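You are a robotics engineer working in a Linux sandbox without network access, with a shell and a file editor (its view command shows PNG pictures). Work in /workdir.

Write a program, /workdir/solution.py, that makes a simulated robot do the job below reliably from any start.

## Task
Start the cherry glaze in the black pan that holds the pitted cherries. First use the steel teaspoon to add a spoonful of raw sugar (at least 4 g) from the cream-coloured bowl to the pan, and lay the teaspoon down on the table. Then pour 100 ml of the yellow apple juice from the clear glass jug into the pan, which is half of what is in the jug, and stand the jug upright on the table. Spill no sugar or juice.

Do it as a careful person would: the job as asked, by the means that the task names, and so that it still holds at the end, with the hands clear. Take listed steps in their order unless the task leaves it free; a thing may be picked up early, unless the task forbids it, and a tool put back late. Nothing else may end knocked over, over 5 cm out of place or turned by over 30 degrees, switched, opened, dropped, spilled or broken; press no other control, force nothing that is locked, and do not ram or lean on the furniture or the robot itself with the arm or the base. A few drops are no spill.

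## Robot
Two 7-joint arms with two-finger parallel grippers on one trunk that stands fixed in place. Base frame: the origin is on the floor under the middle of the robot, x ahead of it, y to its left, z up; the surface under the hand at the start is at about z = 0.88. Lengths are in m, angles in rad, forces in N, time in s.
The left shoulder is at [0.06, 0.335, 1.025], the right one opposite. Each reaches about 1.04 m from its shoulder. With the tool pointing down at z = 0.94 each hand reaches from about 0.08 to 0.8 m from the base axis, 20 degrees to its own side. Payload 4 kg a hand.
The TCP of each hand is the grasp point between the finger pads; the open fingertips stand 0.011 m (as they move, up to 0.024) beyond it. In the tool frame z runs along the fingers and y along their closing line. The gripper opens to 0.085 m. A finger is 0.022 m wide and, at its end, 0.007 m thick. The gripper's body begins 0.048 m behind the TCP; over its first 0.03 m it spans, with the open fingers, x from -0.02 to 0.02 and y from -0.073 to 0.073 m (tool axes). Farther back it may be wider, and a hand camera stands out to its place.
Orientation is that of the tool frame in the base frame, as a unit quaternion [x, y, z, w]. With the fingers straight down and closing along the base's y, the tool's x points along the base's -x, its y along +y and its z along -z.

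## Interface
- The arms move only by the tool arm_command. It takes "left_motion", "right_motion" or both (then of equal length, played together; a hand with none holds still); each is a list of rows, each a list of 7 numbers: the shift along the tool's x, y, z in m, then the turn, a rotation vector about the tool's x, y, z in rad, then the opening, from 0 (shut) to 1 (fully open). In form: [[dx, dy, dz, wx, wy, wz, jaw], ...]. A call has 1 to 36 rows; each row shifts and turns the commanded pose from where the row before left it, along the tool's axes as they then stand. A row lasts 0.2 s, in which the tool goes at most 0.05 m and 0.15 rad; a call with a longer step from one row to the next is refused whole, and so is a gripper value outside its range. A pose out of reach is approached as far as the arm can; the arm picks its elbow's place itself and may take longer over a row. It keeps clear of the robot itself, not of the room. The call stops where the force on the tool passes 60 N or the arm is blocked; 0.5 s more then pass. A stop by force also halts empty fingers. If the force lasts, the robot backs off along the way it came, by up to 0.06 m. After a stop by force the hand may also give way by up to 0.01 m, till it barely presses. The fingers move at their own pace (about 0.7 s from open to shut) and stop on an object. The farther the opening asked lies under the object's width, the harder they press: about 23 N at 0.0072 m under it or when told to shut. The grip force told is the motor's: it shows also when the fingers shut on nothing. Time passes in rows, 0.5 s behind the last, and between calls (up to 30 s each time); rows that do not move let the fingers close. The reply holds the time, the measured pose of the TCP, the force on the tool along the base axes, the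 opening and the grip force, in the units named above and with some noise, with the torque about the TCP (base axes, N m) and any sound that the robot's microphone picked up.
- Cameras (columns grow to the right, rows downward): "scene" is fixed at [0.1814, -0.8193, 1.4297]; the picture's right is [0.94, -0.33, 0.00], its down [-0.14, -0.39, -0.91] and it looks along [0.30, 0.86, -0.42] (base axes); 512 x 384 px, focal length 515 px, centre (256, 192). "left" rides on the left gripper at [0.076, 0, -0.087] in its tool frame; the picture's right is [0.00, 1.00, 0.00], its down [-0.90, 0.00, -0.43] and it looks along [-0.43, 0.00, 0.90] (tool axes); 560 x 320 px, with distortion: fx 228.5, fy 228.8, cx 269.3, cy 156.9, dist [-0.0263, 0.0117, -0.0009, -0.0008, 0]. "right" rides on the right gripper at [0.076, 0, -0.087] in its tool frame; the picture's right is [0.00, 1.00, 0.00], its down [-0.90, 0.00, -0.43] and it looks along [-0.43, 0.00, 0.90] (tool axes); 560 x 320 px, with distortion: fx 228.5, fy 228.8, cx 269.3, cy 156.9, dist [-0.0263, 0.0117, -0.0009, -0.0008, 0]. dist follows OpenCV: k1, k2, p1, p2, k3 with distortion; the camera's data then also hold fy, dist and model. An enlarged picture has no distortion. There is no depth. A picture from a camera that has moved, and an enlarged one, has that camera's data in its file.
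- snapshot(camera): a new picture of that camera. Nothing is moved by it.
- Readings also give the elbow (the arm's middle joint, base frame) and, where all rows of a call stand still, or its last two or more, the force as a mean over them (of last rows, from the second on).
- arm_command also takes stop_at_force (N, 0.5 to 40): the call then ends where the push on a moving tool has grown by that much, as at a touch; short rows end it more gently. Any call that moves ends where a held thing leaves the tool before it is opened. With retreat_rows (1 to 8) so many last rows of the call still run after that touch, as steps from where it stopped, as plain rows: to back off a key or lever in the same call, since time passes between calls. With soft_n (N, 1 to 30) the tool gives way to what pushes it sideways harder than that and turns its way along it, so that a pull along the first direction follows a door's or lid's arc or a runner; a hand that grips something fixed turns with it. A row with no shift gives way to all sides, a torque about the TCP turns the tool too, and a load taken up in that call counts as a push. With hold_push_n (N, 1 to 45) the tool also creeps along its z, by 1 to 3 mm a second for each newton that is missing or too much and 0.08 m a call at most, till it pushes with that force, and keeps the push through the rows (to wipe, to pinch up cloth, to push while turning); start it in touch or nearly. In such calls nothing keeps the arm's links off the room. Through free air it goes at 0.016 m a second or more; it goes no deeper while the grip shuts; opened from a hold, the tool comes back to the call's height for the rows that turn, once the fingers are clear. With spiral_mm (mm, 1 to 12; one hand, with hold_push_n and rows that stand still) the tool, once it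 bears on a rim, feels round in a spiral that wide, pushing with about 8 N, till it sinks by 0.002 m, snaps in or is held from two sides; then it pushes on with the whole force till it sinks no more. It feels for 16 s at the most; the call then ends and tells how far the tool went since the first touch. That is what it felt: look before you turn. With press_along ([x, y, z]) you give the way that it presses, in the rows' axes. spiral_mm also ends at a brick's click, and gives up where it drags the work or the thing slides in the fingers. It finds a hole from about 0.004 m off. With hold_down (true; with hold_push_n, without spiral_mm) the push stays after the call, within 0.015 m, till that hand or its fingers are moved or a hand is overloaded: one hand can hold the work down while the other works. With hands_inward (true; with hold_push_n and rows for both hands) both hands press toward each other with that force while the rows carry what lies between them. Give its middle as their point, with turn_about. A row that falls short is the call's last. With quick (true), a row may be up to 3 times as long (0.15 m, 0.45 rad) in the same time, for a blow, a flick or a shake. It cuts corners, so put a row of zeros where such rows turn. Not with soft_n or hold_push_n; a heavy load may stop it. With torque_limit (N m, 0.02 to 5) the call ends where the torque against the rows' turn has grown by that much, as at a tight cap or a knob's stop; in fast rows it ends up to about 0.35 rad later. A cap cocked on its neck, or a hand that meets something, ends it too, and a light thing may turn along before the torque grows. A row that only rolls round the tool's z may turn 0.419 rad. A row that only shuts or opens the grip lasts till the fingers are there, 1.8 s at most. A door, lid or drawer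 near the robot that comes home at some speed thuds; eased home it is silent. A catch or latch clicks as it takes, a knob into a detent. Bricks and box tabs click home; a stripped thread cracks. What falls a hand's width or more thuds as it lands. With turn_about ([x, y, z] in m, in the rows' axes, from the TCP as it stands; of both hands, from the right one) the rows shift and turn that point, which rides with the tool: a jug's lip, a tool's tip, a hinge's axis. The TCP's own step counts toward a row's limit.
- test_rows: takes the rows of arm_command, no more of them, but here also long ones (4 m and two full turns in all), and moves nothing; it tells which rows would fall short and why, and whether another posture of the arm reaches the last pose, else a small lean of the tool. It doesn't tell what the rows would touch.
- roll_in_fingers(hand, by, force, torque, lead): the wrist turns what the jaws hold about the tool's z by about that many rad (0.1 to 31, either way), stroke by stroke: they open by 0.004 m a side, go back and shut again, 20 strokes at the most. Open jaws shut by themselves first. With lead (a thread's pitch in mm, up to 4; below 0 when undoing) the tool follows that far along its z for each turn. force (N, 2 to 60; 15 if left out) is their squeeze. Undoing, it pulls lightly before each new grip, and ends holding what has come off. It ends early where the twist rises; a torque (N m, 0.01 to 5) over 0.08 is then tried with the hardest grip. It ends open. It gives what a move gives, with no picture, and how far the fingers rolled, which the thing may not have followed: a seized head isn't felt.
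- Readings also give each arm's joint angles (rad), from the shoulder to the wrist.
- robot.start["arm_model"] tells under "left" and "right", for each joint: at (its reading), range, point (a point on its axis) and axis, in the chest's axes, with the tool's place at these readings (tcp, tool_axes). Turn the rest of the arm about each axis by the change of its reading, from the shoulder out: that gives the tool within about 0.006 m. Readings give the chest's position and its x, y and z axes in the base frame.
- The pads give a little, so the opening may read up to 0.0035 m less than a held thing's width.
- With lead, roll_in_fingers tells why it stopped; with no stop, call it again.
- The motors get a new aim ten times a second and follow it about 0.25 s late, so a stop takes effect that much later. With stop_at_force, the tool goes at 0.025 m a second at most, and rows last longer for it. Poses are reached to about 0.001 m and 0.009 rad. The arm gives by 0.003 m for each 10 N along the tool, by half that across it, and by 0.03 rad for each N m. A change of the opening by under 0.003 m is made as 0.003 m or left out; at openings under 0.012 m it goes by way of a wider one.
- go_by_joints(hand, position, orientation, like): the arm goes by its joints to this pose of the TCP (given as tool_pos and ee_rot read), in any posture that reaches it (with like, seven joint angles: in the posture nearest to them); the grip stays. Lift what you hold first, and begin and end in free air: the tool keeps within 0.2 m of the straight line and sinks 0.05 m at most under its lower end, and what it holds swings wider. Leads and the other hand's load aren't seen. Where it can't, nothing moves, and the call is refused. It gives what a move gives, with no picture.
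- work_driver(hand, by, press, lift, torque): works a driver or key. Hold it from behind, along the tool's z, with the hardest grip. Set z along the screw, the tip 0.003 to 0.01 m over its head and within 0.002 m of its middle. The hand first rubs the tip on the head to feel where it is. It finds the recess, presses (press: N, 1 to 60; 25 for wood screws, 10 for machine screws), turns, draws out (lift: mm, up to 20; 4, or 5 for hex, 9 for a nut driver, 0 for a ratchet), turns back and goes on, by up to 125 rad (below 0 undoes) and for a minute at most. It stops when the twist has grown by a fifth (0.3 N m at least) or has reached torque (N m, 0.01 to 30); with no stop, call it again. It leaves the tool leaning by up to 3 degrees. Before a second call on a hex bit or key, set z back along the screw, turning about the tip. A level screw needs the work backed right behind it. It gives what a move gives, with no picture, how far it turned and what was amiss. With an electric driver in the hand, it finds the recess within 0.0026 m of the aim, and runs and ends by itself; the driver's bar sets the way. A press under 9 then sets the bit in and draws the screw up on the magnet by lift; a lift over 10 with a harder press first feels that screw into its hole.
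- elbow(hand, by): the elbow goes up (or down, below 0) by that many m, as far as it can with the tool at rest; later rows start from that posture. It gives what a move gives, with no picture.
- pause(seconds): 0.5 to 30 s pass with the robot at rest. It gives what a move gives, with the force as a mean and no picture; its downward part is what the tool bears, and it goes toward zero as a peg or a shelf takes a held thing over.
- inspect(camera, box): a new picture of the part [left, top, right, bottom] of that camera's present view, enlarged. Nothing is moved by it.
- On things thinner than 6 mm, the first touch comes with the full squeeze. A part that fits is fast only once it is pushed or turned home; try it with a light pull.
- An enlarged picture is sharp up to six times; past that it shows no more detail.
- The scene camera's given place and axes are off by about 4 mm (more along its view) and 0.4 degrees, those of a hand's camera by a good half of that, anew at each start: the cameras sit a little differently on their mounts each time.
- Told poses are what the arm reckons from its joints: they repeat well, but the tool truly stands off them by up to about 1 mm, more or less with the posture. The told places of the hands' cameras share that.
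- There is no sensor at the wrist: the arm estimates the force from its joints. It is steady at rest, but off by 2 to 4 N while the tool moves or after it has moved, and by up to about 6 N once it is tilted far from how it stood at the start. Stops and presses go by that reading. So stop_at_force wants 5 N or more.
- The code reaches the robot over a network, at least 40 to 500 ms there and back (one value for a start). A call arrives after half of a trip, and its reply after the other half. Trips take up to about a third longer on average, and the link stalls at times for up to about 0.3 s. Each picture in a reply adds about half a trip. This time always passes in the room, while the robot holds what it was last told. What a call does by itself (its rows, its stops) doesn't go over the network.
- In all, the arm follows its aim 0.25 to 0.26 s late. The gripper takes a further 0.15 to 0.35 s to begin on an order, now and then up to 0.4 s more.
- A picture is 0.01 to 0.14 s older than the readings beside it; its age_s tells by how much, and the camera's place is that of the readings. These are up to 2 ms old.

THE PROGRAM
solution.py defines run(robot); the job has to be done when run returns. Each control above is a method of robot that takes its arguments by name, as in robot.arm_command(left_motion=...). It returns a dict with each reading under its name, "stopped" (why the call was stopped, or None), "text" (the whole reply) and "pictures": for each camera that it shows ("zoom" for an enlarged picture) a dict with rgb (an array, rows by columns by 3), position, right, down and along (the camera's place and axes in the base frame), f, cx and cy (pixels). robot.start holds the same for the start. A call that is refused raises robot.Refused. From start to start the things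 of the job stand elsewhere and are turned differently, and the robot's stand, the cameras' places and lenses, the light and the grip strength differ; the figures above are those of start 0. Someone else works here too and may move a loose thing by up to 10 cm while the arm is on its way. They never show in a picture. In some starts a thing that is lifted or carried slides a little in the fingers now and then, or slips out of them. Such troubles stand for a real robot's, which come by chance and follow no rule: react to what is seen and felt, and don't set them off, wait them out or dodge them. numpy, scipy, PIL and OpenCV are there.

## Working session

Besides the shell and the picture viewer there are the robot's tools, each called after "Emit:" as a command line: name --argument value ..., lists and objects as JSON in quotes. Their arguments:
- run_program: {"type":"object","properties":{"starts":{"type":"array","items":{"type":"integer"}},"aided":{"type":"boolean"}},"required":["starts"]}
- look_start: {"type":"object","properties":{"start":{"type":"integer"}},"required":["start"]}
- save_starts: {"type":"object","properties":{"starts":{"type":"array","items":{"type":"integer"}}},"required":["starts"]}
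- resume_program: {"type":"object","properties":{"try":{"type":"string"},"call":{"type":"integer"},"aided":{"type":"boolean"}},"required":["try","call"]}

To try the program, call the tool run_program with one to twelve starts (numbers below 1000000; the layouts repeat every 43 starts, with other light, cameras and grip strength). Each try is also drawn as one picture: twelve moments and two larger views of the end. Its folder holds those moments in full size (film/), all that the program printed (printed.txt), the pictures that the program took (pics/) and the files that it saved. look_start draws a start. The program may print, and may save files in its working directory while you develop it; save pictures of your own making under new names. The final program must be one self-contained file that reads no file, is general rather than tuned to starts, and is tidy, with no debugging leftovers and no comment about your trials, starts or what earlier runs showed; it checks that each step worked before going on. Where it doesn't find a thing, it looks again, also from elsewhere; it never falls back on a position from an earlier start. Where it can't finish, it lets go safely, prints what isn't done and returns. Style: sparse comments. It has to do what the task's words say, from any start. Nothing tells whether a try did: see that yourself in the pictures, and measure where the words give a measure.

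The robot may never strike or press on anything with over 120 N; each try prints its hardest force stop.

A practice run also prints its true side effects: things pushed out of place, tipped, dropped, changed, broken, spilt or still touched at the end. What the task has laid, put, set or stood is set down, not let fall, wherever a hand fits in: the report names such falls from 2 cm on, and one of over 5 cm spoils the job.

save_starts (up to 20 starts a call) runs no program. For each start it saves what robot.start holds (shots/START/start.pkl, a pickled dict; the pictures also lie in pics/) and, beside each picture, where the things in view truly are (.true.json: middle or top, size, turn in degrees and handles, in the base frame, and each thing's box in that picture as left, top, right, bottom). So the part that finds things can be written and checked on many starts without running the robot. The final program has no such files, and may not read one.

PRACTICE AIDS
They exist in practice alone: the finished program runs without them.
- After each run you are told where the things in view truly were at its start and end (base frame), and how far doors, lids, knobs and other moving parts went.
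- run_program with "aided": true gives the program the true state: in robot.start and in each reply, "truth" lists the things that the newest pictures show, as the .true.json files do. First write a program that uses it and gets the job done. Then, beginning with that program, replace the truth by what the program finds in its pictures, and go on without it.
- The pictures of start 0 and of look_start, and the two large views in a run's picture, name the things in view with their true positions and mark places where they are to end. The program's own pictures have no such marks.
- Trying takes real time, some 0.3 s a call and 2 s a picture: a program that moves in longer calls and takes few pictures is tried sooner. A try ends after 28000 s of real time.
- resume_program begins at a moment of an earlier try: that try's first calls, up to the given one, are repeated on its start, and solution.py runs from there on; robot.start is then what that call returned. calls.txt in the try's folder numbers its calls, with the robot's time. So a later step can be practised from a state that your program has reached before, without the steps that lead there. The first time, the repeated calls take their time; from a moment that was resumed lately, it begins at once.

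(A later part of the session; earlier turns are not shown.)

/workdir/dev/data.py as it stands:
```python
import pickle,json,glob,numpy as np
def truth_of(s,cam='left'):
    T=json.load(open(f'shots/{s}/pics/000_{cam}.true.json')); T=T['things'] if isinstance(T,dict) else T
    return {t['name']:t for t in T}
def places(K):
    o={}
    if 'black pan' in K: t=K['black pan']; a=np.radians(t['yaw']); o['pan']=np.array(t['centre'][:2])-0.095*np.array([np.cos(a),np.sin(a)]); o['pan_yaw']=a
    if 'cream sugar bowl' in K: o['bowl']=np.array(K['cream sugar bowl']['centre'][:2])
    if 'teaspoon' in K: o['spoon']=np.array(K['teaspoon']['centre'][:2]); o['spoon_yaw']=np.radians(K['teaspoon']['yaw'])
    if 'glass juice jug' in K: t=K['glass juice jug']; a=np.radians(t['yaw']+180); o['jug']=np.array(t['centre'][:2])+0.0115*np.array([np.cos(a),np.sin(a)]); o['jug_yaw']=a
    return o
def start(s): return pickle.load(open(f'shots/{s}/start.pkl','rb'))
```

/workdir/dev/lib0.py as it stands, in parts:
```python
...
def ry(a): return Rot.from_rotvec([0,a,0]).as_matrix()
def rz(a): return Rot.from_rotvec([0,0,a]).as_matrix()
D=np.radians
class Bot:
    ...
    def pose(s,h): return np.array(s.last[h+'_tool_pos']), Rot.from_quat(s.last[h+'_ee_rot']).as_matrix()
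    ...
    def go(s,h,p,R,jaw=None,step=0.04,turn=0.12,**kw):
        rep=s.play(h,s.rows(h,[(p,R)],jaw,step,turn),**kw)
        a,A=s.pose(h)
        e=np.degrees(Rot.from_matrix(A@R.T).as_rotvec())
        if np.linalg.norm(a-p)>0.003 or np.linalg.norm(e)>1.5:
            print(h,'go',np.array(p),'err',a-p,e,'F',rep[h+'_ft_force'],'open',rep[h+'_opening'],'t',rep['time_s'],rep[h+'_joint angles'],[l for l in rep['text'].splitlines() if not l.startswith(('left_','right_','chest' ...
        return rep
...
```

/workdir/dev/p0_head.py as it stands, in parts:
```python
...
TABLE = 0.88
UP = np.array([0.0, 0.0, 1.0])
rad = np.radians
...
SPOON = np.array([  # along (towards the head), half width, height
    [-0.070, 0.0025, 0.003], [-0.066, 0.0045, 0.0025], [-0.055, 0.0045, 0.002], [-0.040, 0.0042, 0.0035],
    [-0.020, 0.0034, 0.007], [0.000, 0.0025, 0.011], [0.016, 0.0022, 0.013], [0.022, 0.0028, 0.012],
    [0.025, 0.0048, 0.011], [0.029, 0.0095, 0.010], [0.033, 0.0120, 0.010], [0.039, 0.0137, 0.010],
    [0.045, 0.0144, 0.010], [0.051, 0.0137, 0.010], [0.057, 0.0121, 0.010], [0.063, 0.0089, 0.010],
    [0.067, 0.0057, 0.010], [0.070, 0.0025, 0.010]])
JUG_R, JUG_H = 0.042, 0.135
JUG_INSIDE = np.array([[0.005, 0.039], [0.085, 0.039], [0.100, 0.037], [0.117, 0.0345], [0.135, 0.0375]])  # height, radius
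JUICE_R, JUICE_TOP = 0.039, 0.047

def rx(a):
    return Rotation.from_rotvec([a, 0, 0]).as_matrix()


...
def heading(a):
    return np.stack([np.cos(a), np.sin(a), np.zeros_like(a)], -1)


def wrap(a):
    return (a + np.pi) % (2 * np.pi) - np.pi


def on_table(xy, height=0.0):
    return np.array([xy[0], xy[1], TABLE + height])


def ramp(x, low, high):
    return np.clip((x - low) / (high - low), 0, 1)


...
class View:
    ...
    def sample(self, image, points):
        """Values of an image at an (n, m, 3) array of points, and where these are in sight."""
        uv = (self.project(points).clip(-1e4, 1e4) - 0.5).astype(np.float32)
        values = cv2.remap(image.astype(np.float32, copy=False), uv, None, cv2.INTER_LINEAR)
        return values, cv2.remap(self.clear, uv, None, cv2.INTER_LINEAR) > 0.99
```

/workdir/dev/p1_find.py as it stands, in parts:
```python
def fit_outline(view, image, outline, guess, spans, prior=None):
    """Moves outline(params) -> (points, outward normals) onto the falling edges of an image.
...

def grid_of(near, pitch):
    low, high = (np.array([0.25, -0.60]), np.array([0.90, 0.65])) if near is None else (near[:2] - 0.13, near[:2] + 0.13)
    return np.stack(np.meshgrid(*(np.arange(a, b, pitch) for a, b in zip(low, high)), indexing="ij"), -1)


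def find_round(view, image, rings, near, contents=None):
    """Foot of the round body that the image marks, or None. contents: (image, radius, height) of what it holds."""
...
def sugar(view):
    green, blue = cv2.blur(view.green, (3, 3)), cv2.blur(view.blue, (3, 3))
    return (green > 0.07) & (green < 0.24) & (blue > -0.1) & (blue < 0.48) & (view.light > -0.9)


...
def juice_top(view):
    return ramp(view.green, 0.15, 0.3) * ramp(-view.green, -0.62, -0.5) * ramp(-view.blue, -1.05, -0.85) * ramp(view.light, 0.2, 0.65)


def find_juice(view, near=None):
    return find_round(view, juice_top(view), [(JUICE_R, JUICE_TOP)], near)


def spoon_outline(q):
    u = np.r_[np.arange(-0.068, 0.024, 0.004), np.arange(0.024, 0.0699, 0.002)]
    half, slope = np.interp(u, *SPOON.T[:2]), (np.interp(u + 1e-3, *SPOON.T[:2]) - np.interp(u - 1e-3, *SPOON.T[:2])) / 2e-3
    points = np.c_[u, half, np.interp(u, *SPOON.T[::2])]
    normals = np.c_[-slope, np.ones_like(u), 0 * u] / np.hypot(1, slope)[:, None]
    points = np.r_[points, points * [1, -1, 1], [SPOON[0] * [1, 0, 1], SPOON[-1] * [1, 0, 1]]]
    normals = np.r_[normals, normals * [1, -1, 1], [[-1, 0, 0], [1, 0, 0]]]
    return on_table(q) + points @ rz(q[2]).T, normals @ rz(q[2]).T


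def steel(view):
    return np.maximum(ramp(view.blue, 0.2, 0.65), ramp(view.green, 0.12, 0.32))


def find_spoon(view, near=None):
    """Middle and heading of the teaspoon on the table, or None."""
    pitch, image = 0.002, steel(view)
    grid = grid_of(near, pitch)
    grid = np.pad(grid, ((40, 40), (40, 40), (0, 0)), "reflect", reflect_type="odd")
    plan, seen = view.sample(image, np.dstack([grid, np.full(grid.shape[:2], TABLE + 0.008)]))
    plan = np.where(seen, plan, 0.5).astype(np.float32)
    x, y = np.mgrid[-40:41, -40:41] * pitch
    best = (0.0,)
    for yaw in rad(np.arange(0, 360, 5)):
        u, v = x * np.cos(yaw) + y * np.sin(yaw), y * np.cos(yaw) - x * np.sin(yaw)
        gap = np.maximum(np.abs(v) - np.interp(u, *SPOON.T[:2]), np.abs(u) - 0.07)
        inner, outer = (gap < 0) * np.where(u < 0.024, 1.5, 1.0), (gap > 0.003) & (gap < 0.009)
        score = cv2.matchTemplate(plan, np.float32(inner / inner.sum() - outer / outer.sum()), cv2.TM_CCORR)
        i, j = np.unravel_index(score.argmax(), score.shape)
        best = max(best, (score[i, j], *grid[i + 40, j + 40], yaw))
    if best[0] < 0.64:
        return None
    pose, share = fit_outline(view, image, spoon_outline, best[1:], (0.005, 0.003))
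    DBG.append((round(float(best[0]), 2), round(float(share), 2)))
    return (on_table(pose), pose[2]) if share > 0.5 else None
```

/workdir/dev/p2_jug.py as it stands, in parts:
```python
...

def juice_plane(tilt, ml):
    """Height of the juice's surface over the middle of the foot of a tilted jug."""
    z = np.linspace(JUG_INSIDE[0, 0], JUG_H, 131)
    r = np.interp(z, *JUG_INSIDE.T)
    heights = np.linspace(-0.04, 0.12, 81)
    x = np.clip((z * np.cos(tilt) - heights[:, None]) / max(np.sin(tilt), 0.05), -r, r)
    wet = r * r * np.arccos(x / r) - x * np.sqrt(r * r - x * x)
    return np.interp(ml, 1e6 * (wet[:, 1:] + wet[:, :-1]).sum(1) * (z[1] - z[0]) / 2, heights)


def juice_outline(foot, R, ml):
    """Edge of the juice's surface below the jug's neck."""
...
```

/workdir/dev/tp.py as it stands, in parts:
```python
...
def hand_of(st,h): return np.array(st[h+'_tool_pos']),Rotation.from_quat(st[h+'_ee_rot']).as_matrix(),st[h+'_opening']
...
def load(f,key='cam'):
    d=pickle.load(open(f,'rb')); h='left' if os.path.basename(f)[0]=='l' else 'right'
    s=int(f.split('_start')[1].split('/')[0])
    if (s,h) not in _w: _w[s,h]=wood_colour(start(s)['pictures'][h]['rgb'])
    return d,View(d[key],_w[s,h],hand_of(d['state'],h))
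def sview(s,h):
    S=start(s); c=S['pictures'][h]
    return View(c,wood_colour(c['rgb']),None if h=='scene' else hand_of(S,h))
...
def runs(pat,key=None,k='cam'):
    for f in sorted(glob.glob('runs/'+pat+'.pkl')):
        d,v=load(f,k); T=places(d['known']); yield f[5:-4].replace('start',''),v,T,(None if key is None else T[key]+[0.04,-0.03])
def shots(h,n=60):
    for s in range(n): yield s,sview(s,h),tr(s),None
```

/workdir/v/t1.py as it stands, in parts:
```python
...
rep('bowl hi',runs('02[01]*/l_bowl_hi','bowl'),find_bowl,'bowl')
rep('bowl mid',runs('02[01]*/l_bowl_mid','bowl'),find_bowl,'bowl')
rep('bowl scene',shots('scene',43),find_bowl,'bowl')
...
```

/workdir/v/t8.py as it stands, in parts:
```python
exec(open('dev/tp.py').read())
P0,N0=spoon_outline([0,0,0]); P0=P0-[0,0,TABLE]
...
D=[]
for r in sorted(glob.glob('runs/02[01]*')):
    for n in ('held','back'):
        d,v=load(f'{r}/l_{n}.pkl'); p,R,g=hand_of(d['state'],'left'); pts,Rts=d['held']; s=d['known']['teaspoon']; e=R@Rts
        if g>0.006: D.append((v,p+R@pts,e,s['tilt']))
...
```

```bash
cd /workdir; ls runs; cat runs/021_start12/printed.txt; tail -5 runs/021_start12/calls.txt | cut -c1-300; cat > v/t2.py <<'EOF'
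exec(open('dev/tp.py').read())
ims=[];ims2=[]
def headpts():
    u,v=np.mgrid[0.028:0.068:0.0005,-0.014:0.0141:0.0005]; ok=np.abs(v)<np.interp(u,*SPOON.T[:2])-0.0015
    return np.c_[u[ok],v[ok],0*u[ok]+0.010]
for r in sorted(glob.glob('runs/02[01]*')):
    out=[r[5:]]
    for n,L in (('bowl_mid',None),('full',None),('pan',ims),('empty',ims2)):
        d,v=load(f'{r}/l_{n}.pkl'); p,R,g=hand_of(d['state'],'left'); pts,Rts=d['held']
        if g<0.006: break
        val,seen=v.sample(sugar(v),(p+R@pts+headpts()@(R@Rts).T)[None]); out.append('%s %.2f'%(n,val[seen].mean()))
        if L is not None:
            im=cv2.resize(d['cam']['rgb'][:130,225:305,::-1],None,fx=2,fy=2,interpolation=cv2.INTER_CUBIC); cv2.putText(im,'%s %.2f'%(r[5:].replace('start',''),val[seen].mean()),(2,255),0,0.5,(0,255,255)); L.append(im)
    print(*out)
cv2.imwrite('v/a.png',np.vstack([np.hstack(L[i:i+10]) for L in (ims,ims2) for i in (0,10)]))
EOF
python3 v/t2.py
```

```text
004_start2
005_start20
005_start21
005_start5
005_start6
006_start2
007_start1
008_start6
009_start1
010_start0
010_start1
010_start10
010_start11
010_start12
010_start2
010_start3
010_start4
010_start5
010_start7
010_start8
010_start9
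011_start7
012_start1
013_start2
013_start7
014_start7
015_start7
016_start7
017_start7
018_start7
019_start7
020_start0
020_start11
020_start19
020_start22
020_start24
020_start27
020_start28
020_start3
020_start36
020_start41
020_start5
020_start9
021_start0
021_start11
021_start12
021_start13
021_start19
021_start22
021_start24
021_start27
021_start28
021_start3
021_start36
021_start41
022_start13
022_start22
022_start27
022_start28
022_start36
022_start41
022_start44
022_start45
022_start46
022_start47
022_start5
022_start9
023_start13
023_start22
023_start27
023_start28
023_start36
023_start41
023_start5
023_start9
12 ('B', (-0.05, -0.035), 160, 0.03) 143.9 -136/43 2/22 4/50 19/71 37/79 49/57 54/79 74/41 80/12 110/84 131/84
108 141.5 s snapshot
109 141.6 s inspect
110 143.9 s arm_command
111 144.0 s snapshot
112 144.1 s inspect
020_start0 bowl_mid 0.00 full 0.68 pan 0.71 empty 0.06
020_start11 bowl_mid 0.06 full 0.68 pan 0.64 empty 0.00
020_start19 bowl_mid 0.01 full 0.64 pan 0.65 empty 0.01
020_start22 bowl_mid 0.01 full 0.74 pan 0.74 empty 0.00
020_start24 bowl_mid 0.01 full 0.80 pan 0.76 empty 0.00
020_start27 bowl_mid 0.01 full 0.77 pan 0.73 empty 0.00
020_start28 bowl_mid 0.05 full 0.69 pan 0.65 empty 0.00
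020_start3 bowl_mid 0.02 full 0.76 pan 0.72 empty 0.03
020_start36 bowl_mid 0.02 full 0.77 pan 0.75 empty 0.00
020_start41 bowl_mid 0.00 full 0.75 pan 0.74 empty 0.06
020_start5
020_start9
021_start0 bowl_mid 0.00 full 0.65 pan 0.64 empty 0.08
021_start11 bowl_mid 0.04 full 0.66 pan 0.63 empty 0.00
021_start12 bowl_mid 0.00 full 0.66 pan 0.68 empty 0.02
021_start13
021_start19 bowl_mid 0.02 full 0.66 pan 0.63 empty 0.04
021_start22 bowl_mid 0.03 full 0.78 pan 0.76 empty 0.03
021_start24 bowl_mid 0.00 full 0.73 pan 0.71 empty 0.00
021_start27 bowl_mid 0.01 full 0.80 pan 0.75 empty 0.00
021_start28 bowl_mid 0.07 full 0.69 pan 0.59 empty 0.00
021_start3 bowl_mid 0.01 full 0.70 pan 0.70 empty 0.03
021_start36 bowl_mid 0.01 full 0.75 pan 0.76 empty 0.01
021_start41
```

View /workdir/v/a.png

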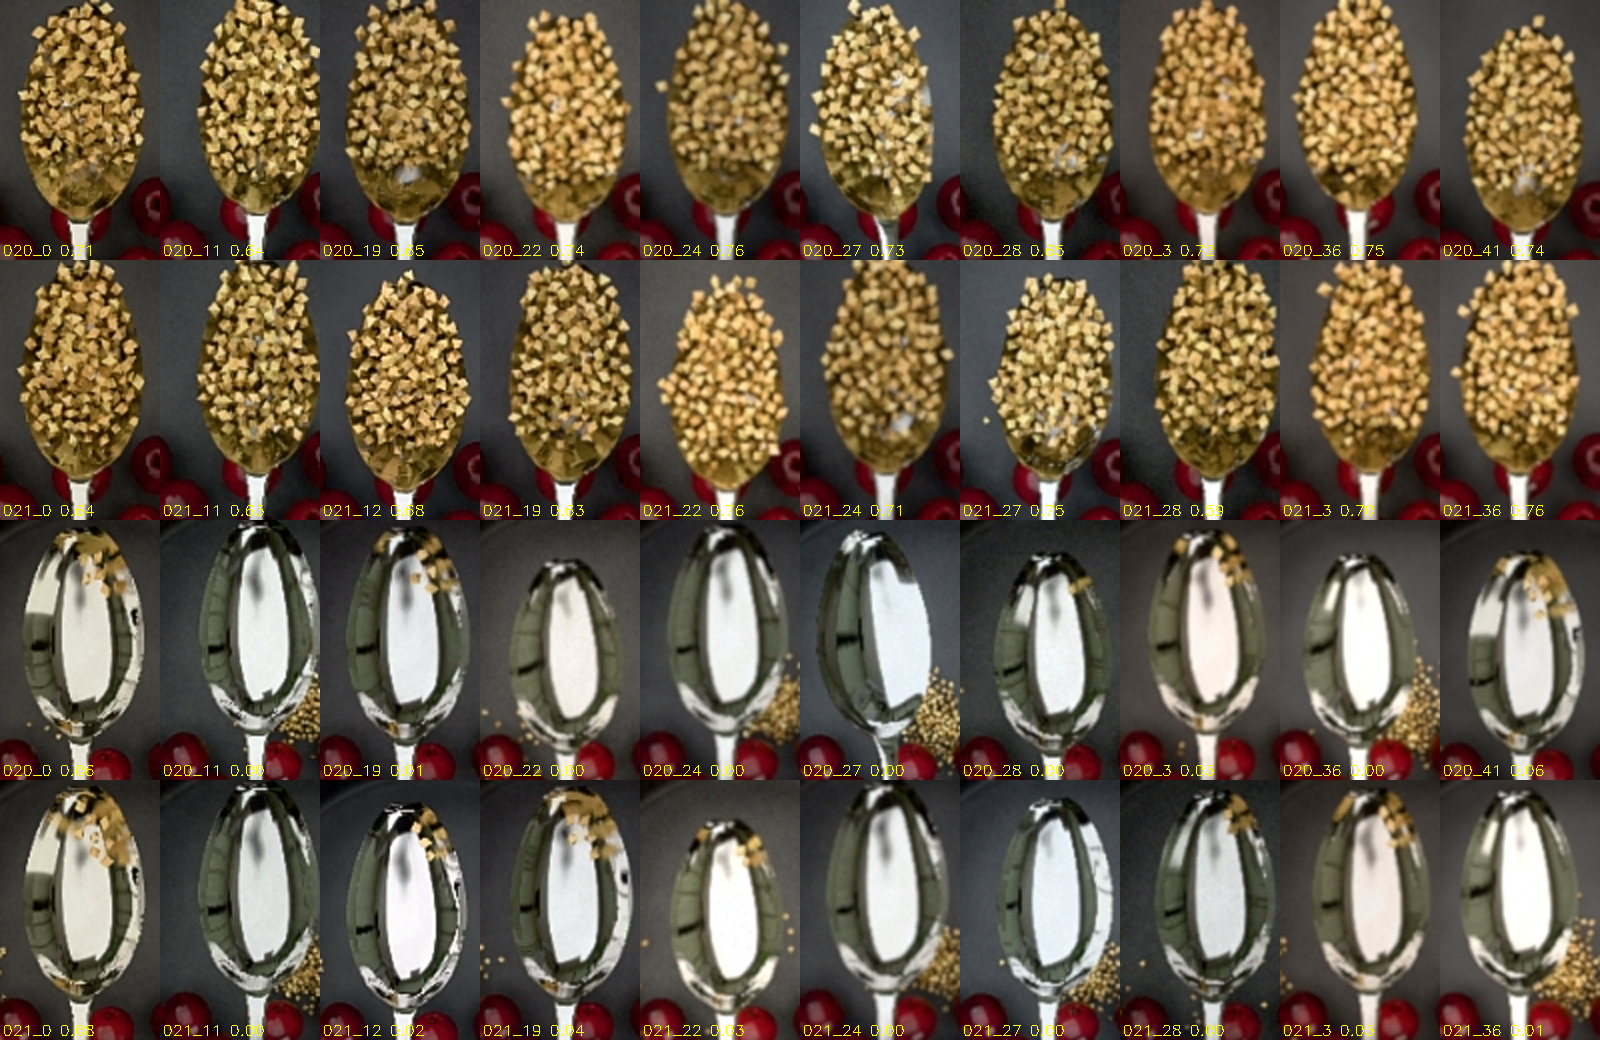

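```bash
cd /workdir; cat runs/021_start0/calls.txt | head -48 | tr '\n' ';'; python3 -c "
import pickle
for n in ('bowl_mid','bowl_lo','full','pan'): print(n,pickle.load(open(f'runs/021_start0/l_{n}.pkl','rb'))['state']['time_s'])"
cat > dev/e14.py <<'EOF'
def run(robot):
    b=Bot(robot); h='left'; p,R=b.pose(h); print(p)
    tip=p+R@[0.088,0,0.03]
    Q=rz(D(-105))@ry(D(70))@rz(D(105))
    t=np.array([0.45,0.32,0.97]); b.go(h,t+(p-tip),R,step=0.012)
    t[2]=0.905; b.go(h,t+Q@(p-tip),Q@R,step=0.02,turn=0.08); robot.pause(seconds=1)
    b.go(h,t+(p-tip)+[0,0,0.08],R); robot.snapshot(camera=h)
EOF
cat dev/lib0.py dev/e14.py > solution.py
```

```text
1 3.2 s arm_command;2 3.3 s snapshot;3 5.0 s arm_command;4 5.1 s snapshot;5 10.0 s arm_command;6 10.9 s arm_command;7 11.0 s snapshot;8 11.2 s inspect;9 12.8 s arm_command;10 13.0 s snapshot;11 14.4 s arm_command;12 15.6 s pause;13 18.2 s arm_command;14 19.1 s arm_command;15 21.0 s arm_command;16 22.9 s arm_command;17 23.1 s snapshot;18 26.4 s arm_command;19 27.2 s arm_command;20 27.4 s snapshot;21 28.5 s arm_command;22 28.6 s snapshot;23 30.5 s arm_command;24 31.8 s arm_command;25 31.9 s snapshot;26 39.8 s arm_command;27 40.9 s arm_command;28 41.0 s snapshot;29 46.1 s arm_command;30 46.3 s snapshot;31 54.2 s arm_command;32 57.1 s arm_command;33 57.2 s snapshot;34 59.2 s arm_command;35 61.8 s arm_command;36 61.9 s snapshot;37 62.1 s inspect;38 66.0 s arm_command;39 66.8 s arm_command;40 67.0 s snapshot;41 68.7 s arm_command;42 69.8 s pause;43 73.0 s arm_command;44 74.7 s arm_command;45 76.5 s arm_command;46 78.6 s arm_command;47 78.7 s snapshot;48 84.4 s arm_command;bowl_mid 28.5
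bowl_lo 31.8
full 40.9
pan 46.1
```

Emit:
resume_program --try "021_start0" --call 28 --aided true

```text
start 0: the program ran to its end; ended at 54 s after 5 calls; force stops 0; side effects: spilled 7 ml or g; teaspoon is still touched; something was spilt; picture: runs/024_start0/film.png
truly, at the start (base frame, m): teaspoon middle [0.352, 0.289, 0.887], turned -20.0 degrees; cream sugar bowl middle [0.56, 0.15, 0.905], turned -90.0 degrees; black pan middle [0.48, -0.145, 0.933], turned -90.0 degrees; wooden table top [0.6, 0.0, 0.88], turned -90.0 degrees; glass juice jug middle [0.58, -0.313, 0.948], turned -90.0 degrees; pitted cherry middle [0.455, 0.014, 0.895], turned 32.0 degrees; pitted cherry middle [0.481, 0.021, 0.895], turned -51.0 degrees; pitted cherry middle [0.437, -0.007, 0.895], turned -30.0 degrees; pitted cherry middle [0.469, -0.002, 0.895], turned -103.0 degrees; pitted cherry middle [0.513, 0.013, 0.895], turned -143.0 degrees; pitted cherry middle [0.494, -0.004, 0.895], turned 180.0 degrees; pitted cherry middle [0.427, -0.029, 0.895], turned -2.0 degrees; pitted cherry middle [0.455, -0.028, 0.895], turned -78.0 degrees; pitted cherry middle [0.533, -0.002, 0.895], turned 102.0 degrees; pitted cherry middle [0.486, -0.031, 0.896], turned -159.0 degrees; pitted cherry middle [0.518, -0.026, 0.895], turned 127.0 degrees
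truly, at the end (base frame, m): teaspoon middle [0.467, 0.382, 0.979], turned -106.0 degrees; cream sugar bowl middle [0.559, 0.146, 0.905], turned -91.0 degrees; black pan middle [0.48, -0.145, 0.933], turned -90.0 degrees; glass juice jug middle [0.58, -0.313, 0.948], turned -90.0 degrees; cherry stone middle [0.644, 0.424, 0.887], turned 4.0 degrees; cherry stone middle [0.644, 0.436, 0.887], turned -43.0 degrees; cherry stone middle [0.643, 0.448, 0.887], turned -90.0 degrees; cherry stone middle [0.654, 0.418, 0.887], turned -168.0 degrees; steel stone dish middle [0.655, 0.44, 0.895], turned -90.0 degrees; cherry stone middle [0.654, 0.431, 0.887], turned 145.0 degrees; cherry stone middle [0.655, 0.444, 0.887], turned 98.0 degrees; cherry stone middle [0.656, 0.456, 0.887], turned 51.0 degrees; cherry stone middle [0.668, 0.424, 0.887], turned -27.0 degrees; cherry stone middle [0.667, 0.436, 0.887], turned -74.0 degrees; cherry stone middle [0.666, 0.448, 0.887], turned -121.0 degrees; red cherry middle [0.655, 0.293, 0.896], turned 160.0 degrees
[0.5763 0.2109 0.983 ]
```

```bash
cd /workdir; python3 - <<'EOF'
s=open('dev/p1_find.py').read()
s=s.replace("""def find_juice(view, near=None):
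    return find_round(view, juice_top(view), [(JUICE_R, JUICE_TOP)], near)
""","""def find_juice(view, near=None, ml=JUG_ML):
    return find_round(view, juice_top(view), [(JUG_INSIDE[0, 1], JUG_INSIDE[0, 0] + ml / ML_PER_M)], near)
""")
a=s.index("def spoon_outline(q):"); b=s.index("def steel(view)")
s=s[:a]+'''def spoon_outline(middle, R):
    u = np.r_[np.arange(-0.068, 0.024, 0.004), np.arange(0.024, 0.0699, 0.002)]
    slope = (np.interp(u + 1e-3, *SPOON.T[:2]) - np.interp(u - 1e-3, *SPOON.T[:2])) / 2e-3
    points = np.c_[u, np.interp(u, *SPOON.T[:2]), np.interp(u, *SPOON.T[::2])]
    normals = np.c_[-slope, np.ones_like(u), 0 * u] / np.hypot(1, slope)[:, None]
    points = np.r_[points, points * [1, -1, 1], SPOON[[0, -1]] * [1, 0, 1]]
    normals = np.r_[normals, normals * [1, -1, 1], [[-1, 0, 0], [1, 0, 0]]]
    return middle + points @ R.T, normals @ R.T


'''+s[b:]
s=s.replace("fit_outline(view, image, spoon_outline, best[1:], (0.005, 0.003))","fit_outline(view, image, lambda q: spoon_outline(on_table(q), rz(q[2])), best[1:], (0.005, 0.003))")
s=s.replace("""def grid_of(near, pitch):
    low, high = (np.array([0.25, -0.60]), np.array([0.90, 0.65])) if near is None else (near[:2] - 0.13, near[:2] + 0.13)
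""","""def grid_of(near, pitch):
    low, high = ([0.25, -0.60], [0.90, 0.65]) if near is None else (near[:2] - 0.13, near[:2] + 0.13)
""")
s+='''

def spoon_in_hand(view, middle, R):
    """Shift of the held spoon's head and its turn (roll, pitch, yaw) from where it should be, or None."""
    def pose(q):
        Q = R @ Rotation.from_rotvec(q[3:]).as_matrix()
        return middle + R @ (SPOON_GRIP + q[:3]) - Q @ SPOON_GRIP, Q

    q, share = fit_outline(view, steel(view), lambda q: spoon_outline(*pose(q)), np.zeros(6), (0.005, 0.002, 0.0015),
                           lambda q: q / [0.004, 0.003, 0.002, 0.3, 0.1, 0.05])
    now, Q = pose(q)
    return (now - middle + (Q - R) @ SPOON_HEAD, q[3:]) if share > 0.5 else None


def spoon_load(view, middle, R):
    """Share of the spoon's head that sugar covers."""
    u, v = np.mgrid[0.028:0.068:0.0005, -0.014:0.0141:0.0005]
    covered, seen = view.sample(sugar(view), middle + np.dstack([u, v, 0 * u + SPOON_HEAD[2]]) @ R.T)
    inside = seen & (np.abs(v) < np.interp(u, *SPOON.T[:2]) - 0.0015)
    return covered[inside].sum() / max(inside.sum(), 1)


def find_clear_spot(views, spoon, yaw):
    """A spot of bare table near the spoon with room to turn it."""
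    grid = grid_of(None, 0.005)
    along = np.clip((grid - spoon[:2]) @ heading(yaw)[:2], -0.07, 0.07)
    bare = np.linalg.norm(grid - spoon[:2] - along[..., None] * heading(yaw)[:2], axis=-1) < 0.03
    for view in views:
        wood = (np.abs(cv2.blur(view.green, (3, 3))) < 0.09) & (np.abs(cv2.blur(view.blue, (3, 3))) < 0.4) & (view.light > -0.9)
        values, seen = view.sample(wood, np.dstack([grid, np.full(bare.shape, TABLE)]))
        bare |= seen & (values > 0.5)
    bare = np.pad(cv2.medianBlur(bare.astype(np.uint8), 5), 1)
    room = 0.005 * cv2.distanceTransform(bare, cv2.DIST_L2, 5)[1:-1, 1:-1]
    merit = 5 * np.minimum(room, 0.1) - np.linalg.norm(grid - spoon[:2], axis=-1)
    merit[(grid[..., 0] < 0.36) | (grid[..., 0] > 0.62) | (grid[..., 1] < 0.1) | (grid[..., 1] > 0.5)] = -1
    return on_table(grid[np.unravel_index(merit.argmax(), merit.shape)])


def find_pan_handle(views, pan):
    """Heading of the pan's steel handle, or None."""
    yaws, r = rad(np.arange(0, 360, 2)), np.linspace(0.17, 0.26, 16)
    line = pan + r[:, None] * heading(yaws)[:, None] + np.linspace(0.085, 0.102, 16)[:, None] * UP
    score = np.zeros(len(yaws))
    for view in views:
        (left, _), (on, seen), (right, _) = (view.sample(ramp(view.blue, 0.3, 0.8), line + s * heading(yaws + np.pi / 2)[:, None])
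                                             for s in (0.028, 0, -0.028))
        score += (on * seen).mean(1) - (np.maximum(left, right) * seen).mean(1)
    return yaws[score.argmax()] if score.max() > 0.4 else None
'''
open('dev/p1_find.py','w').write(s)

s=open('dev/p2_jug.py').read()
b=s.index("def juice_plane(")
s='''

def find_jug_handle(view, foot):
    """Heading of the spout, from the glass handle opposite: seen from above, a faint bar with two edges."""
    yaws, r, side = rad(np.arange(0, 360, 2)), np.linspace(0.048, 0.070, 23), np.linspace(-0.012, 0.012, 49)
    line = foot - r[:, None] * heading(yaws)[:, None] + np.interp(r, [0.048, 0.058, 0.07], [0.117, 0.119, 0.112])[:, None] * UP
    spots = line[:, :, None] + side[:, None] * heading(yaws + np.pi / 2)[:, None, None]
    edges = 0
    for image in (view.light, view.blue):
        values, seen = (a.reshape(spots.shape[:3]) for a in view.sample(image, spots.reshape(-1, len(side), 3)))
        step = (values[..., 3:] - values[..., :-3]) * (seen[..., 3:] & seen[..., :-3])
        edges = edges + np.minimum(np.abs(step), 0.15).mean(1)
    at = (side[3:] + side[:-3]) / 2
    left, right = (edges[:, np.abs(at - s) < 0.0016].max(1) for s in (-0.0055, 0.0055))
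    score = np.minimum(left, right) - edges[:, np.abs(at) > 0.009].mean(1)
    best = yaws[score.argmax()]
    rival = score[np.abs(wrap(yaws - best)) > rad(20)].max()
    DBG.append((round(float(score.max()), 2), round(float(rival), 2)))
    return best if score.max() > max(0.06, 1.3 * rival) else None


def juice_level(view, foot, ml):
    """Foot of the standing jug and the height of its juice, from the size of the surface seen from above; or None."""
    normals = heading(np.linspace(0, 2 * np.pi, 120, endpoint=False))
    guess = on_table(foot, JUG_INSIDE[0, 0] + ml / ML_PER_M)
    top, share = fit_outline(view, juice_top(view), lambda q: (q + JUG_INSIDE[0, 1] * normals, normals), guess,
                             (0.014, 0.006, 0.003))
    return (on_table(top), top[2] - TABLE) if share > 0.7 else None


'''+s[b:]+'''

def jug_in_hand(view, foot, R, ml, doubt=0.001):
    """Pose of the held jug from the edge of the juice, which serves as a spirit level when it is tilted; or None."""
    def pose(q):
        Q = R @ ry(q[3])
        return foot + R @ (JUG_MIDDLE + q[:3]) - Q @ JUG_MIDDLE, Q

    free = np.interp(np.arccos(min(R[2, 2], 1.0)), rad([10, 30, 45]), [0.002, 0.03, 0.15])
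    q, share = fit_outline(view, juice_top(view), lambda q: juice_outline(*pose(q), ml + 1000 * q[4]), np.zeros(5),
                           (0.014, 0.006, 0.003), lambda q: q / [0.03, 0.03, 0.03, free, doubt / 1000])
    DBG.append((round(float(share), 2), round(1000 * q[4], 1)))
    return pose(q) if share > 0.6 else None


def tilt_leaving(ml):
    """Tilt at which the jug keeps so much juice behind its neck."""
    tilts = rad(np.arange(50.0, 90.0))
    z, r = JUG_INSIDE[3]
    depth = [juice_plane(t, ml) - (z * np.cos(t) - r * np.sin(t)) for t in tilts]
    return np.interp(NECK_DEPTH, depth, tilts)
'''
open('dev/p2_jug.py','w').write(s)

s=open('dev/p0_head.py').read()
a=s.index("JUG_R, JUG_H"); b=s.index("\n\ndef rx(a)")
s=s[:a]+'''SPOON_GRIP, SPOON_HEAD = np.array([-0.024, 0, 0.005]), np.array([0.045, 0, 0.010])
SPOON_TIP, SPOON_EDGE = np.array([0.070, 0, 0.0095]), np.array([0.058, -0.011, 0.010])
JUG_R, JUG_H = 0.042, 0.135
JUG_INSIDE = np.array([[0.005, 0.039], [0.085, 0.039], [0.100, 0.037], [0.117, 0.0345], [0.135, 0.0375]])  # height, radius
JUG_MIDDLE, JUG_LIP, JUG_GRIP = np.array([-0.0115, 0, 0.068]), np.array([0.0535, 0, 0.134]), np.array([-0.0485, 0, 0.084])
NECK_DEPTH = 0.003  # juice that stands over the neck when the stream thins out
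ML_PER_M = 4600.0
JUG_ML, POUR_ML = 200.0, 100.0
'''+s[b:]
open('dev/p0_head.py','w').write(s)
EOF
cat > v/t2.py <<'EOF'
exec(open('dev/tp.py').read())
for NECK_DEPTH in (0.002,0.003,0.004,0.005): print(NECK_DEPTH,[(ml,round(np.degrees(tilt_leaving(ml)),1)) for ml in (200,150,108,100,90)])
E=[]
for s,v,T,_ in shots('scene'):
    r=find_pan_handle([v],on_table(T['pan'])); E.append(None if r is None else round(np.degrees(r)-270))
print(E)
E=[]
for s,v,T,_ in runs('02[013]*/r_survey'):
    r=find_pan_handle([v],on_table(T['pan'])); E.append(None if r is None else round(np.degrees(r)-270))
print(E)
for f in sorted(glob.glob('runs/02[01]*/l_survey.pkl')):
    d,v=load(f); T=places(d['known']); s=int(f.split('start')[1].split('/')[0]); t0=time.process_time()
    c=find_clear_spot([v,sview(s,'scene')],on_table(T['spoon']),T['spoon_yaw']); print(s,((T['spoon']-T['pan'])*100).round(),((c[:2]-T['pan'])*100).round(),((T['bowl']-T['pan'])*100).round(),'%.2f'%(time.process_time()-t0),end=' | ')
EOF
python3 v/t2.py
```

```text
0.002 [(200, np.float64(66.5)), (150, np.float64(71.8)), (108, np.float64(76.7)), (100, np.float64(77.7)), (90, np.float64(78.9))]
0.003 [(200, np.float64(67.4)), (150, np.float64(72.7)), (108, np.float64(77.6)), (100, np.float64(78.6)), (90, np.float64(79.9))]
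0.004 [(200, np.float64(68.3)), (150, np.float64(73.6)), (108, np.float64(78.6)), (100, np.float64(79.6)), (90, np.float64(80.9))]
0.005 [(200, np.float64(69.2)), (150, np.float64(74.6)), (108, np.float64(79.6)), (100, np.float64(80.6)), (90, np.float64(81.9))]
[0, 0, -4, 0, -2, None, 2, None, 2, -4, None, None, None, None, -2, -4, None, None, None, 2, None, None, 2, 0, 4, None, 2, 2, 0, -2, None, None, None, None, None, 2, None, -2, 0, -2, None, None, None, None, None, None, 0, 0, 0, None, None, None, 2, None, -2, None, None, -2, 0, None]
[-2, 0, 0, 0, -2, 0, 0, -2, 0, None, 0, 2, -2, 0, -2, 0, 0, 0, -2, 0, -2, -2, 0, None, 0, 0, 0, -2, 0, None, 2, 2]
0 [-13.  34.] [-8. 34.] [ 8. 20.] 0.03 | 11 [-14.  38.] [-8. 39.] [ 2. 19.] 0.03 | 19 [-6. 34.] [-5. 34.] [ 8. 20.] 0.03 | 22 [-8. 34.] [-7. 34.] [ 8. 20.] 0.03 | 24 [-11.  27.] [-8. 27.] [ 8. 20.] 0.03 | 27 [-14.  34.] [-9. 35.] [ 2. 20.] 0.03 | 28 [-7. 36.] [-7. 36.] [ 8. 20.] 0.03 | 3 [-9. 38.] [-9. 39.] [ 8. 20.] 0.03 | 36 [-7. 38.] [-7. 38.] [ 8. 20.] 0.03 | 41 [-7. 36.] [-7. 36.] [ 8. 20.] 0.03 | 5 [-15.  26.] [-8. 26.] [ 8. 20.] 0.03 | 9 [-8. 24.] [-7. 24.] [ 8. 20.] 0.03 | 0 [-13.  34.] [-8. 34.] [ 8. 20.] 0.03 | 11 [-14.  38.] [-8. 39.] [ 2. 19.] 0.03 | 12 [-6. 36.] [-5. 36.] [ 8. 20.] 0.03 | 13 [-14.  27.] [-9. 27.] [ 8. 20.] 0.03 | 19 [-6. 34.] [-5. 34.] [ 8. 20.] 0.03 | 22 [-8. 34.] [-7. 34.] [ 8. 20.] 0.03 | 24 [-11.  27.] [-8. 27.] [ 8. 20.] 0.03 | 27 [-14.  34.] [-8. 34.] [ 2. 20.] 0.03 | 28 [-7. 36.] [-7. 36.] [ 8. 20.] 0.03 | 3 [-9. 38.] [-9. 39.] [ 8. 20.] 0.03 | 36 [-7. 38.] [-7. 38.] [ 8. 20.] 0.03 | 41 [-7. 36.] [-7. 36.] [ 8. 20.] 0.03 | 
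```

```bash
cd /workdir; ls; ls dev; cat dev/p0_head.py
```

```text
__pycache__
dev
pics
runs
shots
solution.py
start0
v
data.py
e1.py
e10.py
e11.py
e12.py
e13.py
e14.py
e2.py
e3.py
e4.py
e5.py
e6.py
e7.py
e8.py
e9.py
kin.py
lib0.py
mk.py
mont.py
p0_head.py
p1_find.py
p2_jug.py
reach2.py
rect.py
show.py
side.py
summ.py
tile.py
top.py
tp.py
var1.txt
vol.py
zz.sh
"""Cherry glaze: a teaspoon of sugar into the pan, then 100 ml of apple juice from the jug."""
import cv2
import numpy as np
from scipy.optimize import least_squares, minimize
from scipy.spatial.transform import Rotation

TABLE = 0.88
UP = np.array([0.0, 0.0, 1.0])
rad = np.radians

# Shapes of the things (m), each from its own foot on the table.
PAN_R, PAN_H, PAN_REACH = 0.1025, 0.055, 0.295
BOWL_R, BOWL_H = 0.054, 0.049
SPOON = np.array([  # along (towards the head), half width, height
    [-0.070, 0.0025, 0.003], [-0.066, 0.0045, 0.0025], [-0.055, 0.0045, 0.002], [-0.040, 0.0042, 0.0035],
    [-0.020, 0.0034, 0.007], [0.000, 0.0025, 0.011], [0.016, 0.0022, 0.013], [0.022, 0.0028, 0.012],
    [0.025, 0.0048, 0.011], [0.029, 0.0095, 0.010], [0.033, 0.0120, 0.010], [0.039, 0.0137, 0.010],
    [0.045, 0.0144, 0.010], [0.051, 0.0137, 0.010], [0.057, 0.0121, 0.010], [0.063, 0.0089, 0.010],
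    [0.067, 0.0057, 0.010], [0.070, 0.0025, 0.010]])
SPOON_GRIP, SPOON_HEAD = np.array([-0.024, 0, 0.005]), np.array([0.045, 0, 0.010])
SPOON_TIP, SPOON_EDGE = np.array([0.070, 0, 0.0095]), np.array([0.058, -0.011, 0.010])
JUG_R, JUG_H = 0.042, 0.135
JUG_INSIDE = np.array([[0.005, 0.039], [0.085, 0.039], [0.100, 0.037], [0.117, 0.0345], [0.135, 0.0375]])  # height, radius
JUG_MIDDLE, JUG_LIP, JUG_GRIP = np.array([-0.0115, 0, 0.068]), np.array([0.0535, 0, 0.134]), np.array([-0.0485, 0, 0.084])
NECK_DEPTH = 0.003  # juice that stands over the neck when the stream thins out
ML_PER_M = 4600.0
JUG_ML, POUR_ML = 200.0, 100.0


def rx(a):
    return Rotation.from_rotvec([a, 0, 0]).as_matrix()


def ry(a):
    return Rotation.from_rotvec([0, a, 0]).as_matrix()


def rz(a):
    return Rotation.from_rotvec([0, 0, a]).as_matrix()


def heading(a):
    return np.stack([np.cos(a), np.sin(a), np.zeros_like(a)], -1)


def wrap(a):
    return (a + np.pi) % (2 * np.pi) - np.pi


def on_table(xy, height=0.0):
    return np.array([xy[0], xy[1], TABLE + height])


def ramp(x, low, high):
    return np.clip((x - low) / (high - low), 0, 1)


# ---------------------------------------------------------------- pictures

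def wood_colour(rgb):
    """Log colour of the table top, the reference for this camera's cast and brightness."""
    log = np.log(rgb.reshape(-1, 3) + 4.0)
    g, b = log[:, 1] - log[:, 0], log[:, 2] - log[:, 0]
    wood = (g < -0.15) & (g > -0.8) & (b < g - 0.3) & (log[:, 0] > 3.9)
    return np.median(log[wood], 0) if wood.mean() > 0.02 else np.log([170.0, 115.0, 58.0])


class View:
    """A picture with its camera. Colours are logs relative to the wood: green/red, blue/red, lightness."""

    def __init__(self, picture, wood, hand=None):
        self.cam = picture
        self.eye = np.array(picture["position"], float)
        self.axes = np.array([picture["right"], picture["down"], picture["along"]], float)
        log = np.log(cv2.GaussianBlur(picture["rgb"].astype(np.float32), (0, 0), 0.6) + 4) - np.float32(wood)
        self.green, self.blue, self.light = log[..., 1] - log[..., 0], log[..., 2] - log[..., 0], log[..., 1].copy()
        self.clear = np.ones(log.shape[:2], np.float32)
        if hand is not None:
            self.hide_fingers(*hand)

    def hide_fingers(self, p, R, gap):
        tip = 0.012 + 0.013 * np.sqrt(max(0.0, 1 - (gap / 0.085) ** 2))
        cuts = [(0.0125, gap / 2 - 0.001, gap / 2 + 0.010, tip), (0.013, gap / 2 - 0.001, gap / 2 + 0.017, tip - 0.032),
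                (0.018, gap / 2 - 0.002, gap / 2 + 0.028, tip - 0.046), (0.02, 0.0, 0.065, -0.055)]
        for side in (-1, 1):
            for pair in zip(cuts, cuts[1:]):
                corners = [[x, side * y, z] for w, a, b, z in pair for x in (-w, w) for y in (a, b)]
                hull = cv2.convexHull(self.project(p + np.array(corners) @ R.T).clip(-5000, 5000).astype(np.int32))
                cv2.fillConvexPoly(self.clear, hull, 0.0)

    def project(self, points):
        q = (np.asarray(points) - self.eye) @ self.axes.T
        depth = np.maximum(q[..., 2], 1e-3)
        x, y = q[..., 0] / depth, q[..., 1] / depth
        if self.cam.get("dist") is not None:
            k1, k2, p1, p2, k3 = self.cam["dist"]
            r = np.minimum(x * x + y * y, 3.0)
            g = 1 + r * (k1 + r * (k2 + r * k3))
            x, y = x * g + 2 * p1 * x * y + p2 * (r + 2 * x * x), y * g + p1 * (r + 2 * y * y) + 2 * p2 * x * y
        f = self.cam["f"]
        return np.stack([self.cam["cx"] + f * x, self.cam["cy"] + self.cam.get("fy", f) * y], -1)

    def sample(self, image, points):
        """Values of an image at an (n, m, 3) array of points, and where these are in sight."""
        uv = (self.project(points).clip(-1e4, 1e4) - 0.5).astype(np.float32)
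        values = cv2.remap(image.astype(np.float32, copy=False), uv, None, cv2.INTER_LINEAR)
        return values, cv2.remap(self.clear, uv, None, cv2.INTER_LINEAR) > 0.99
```

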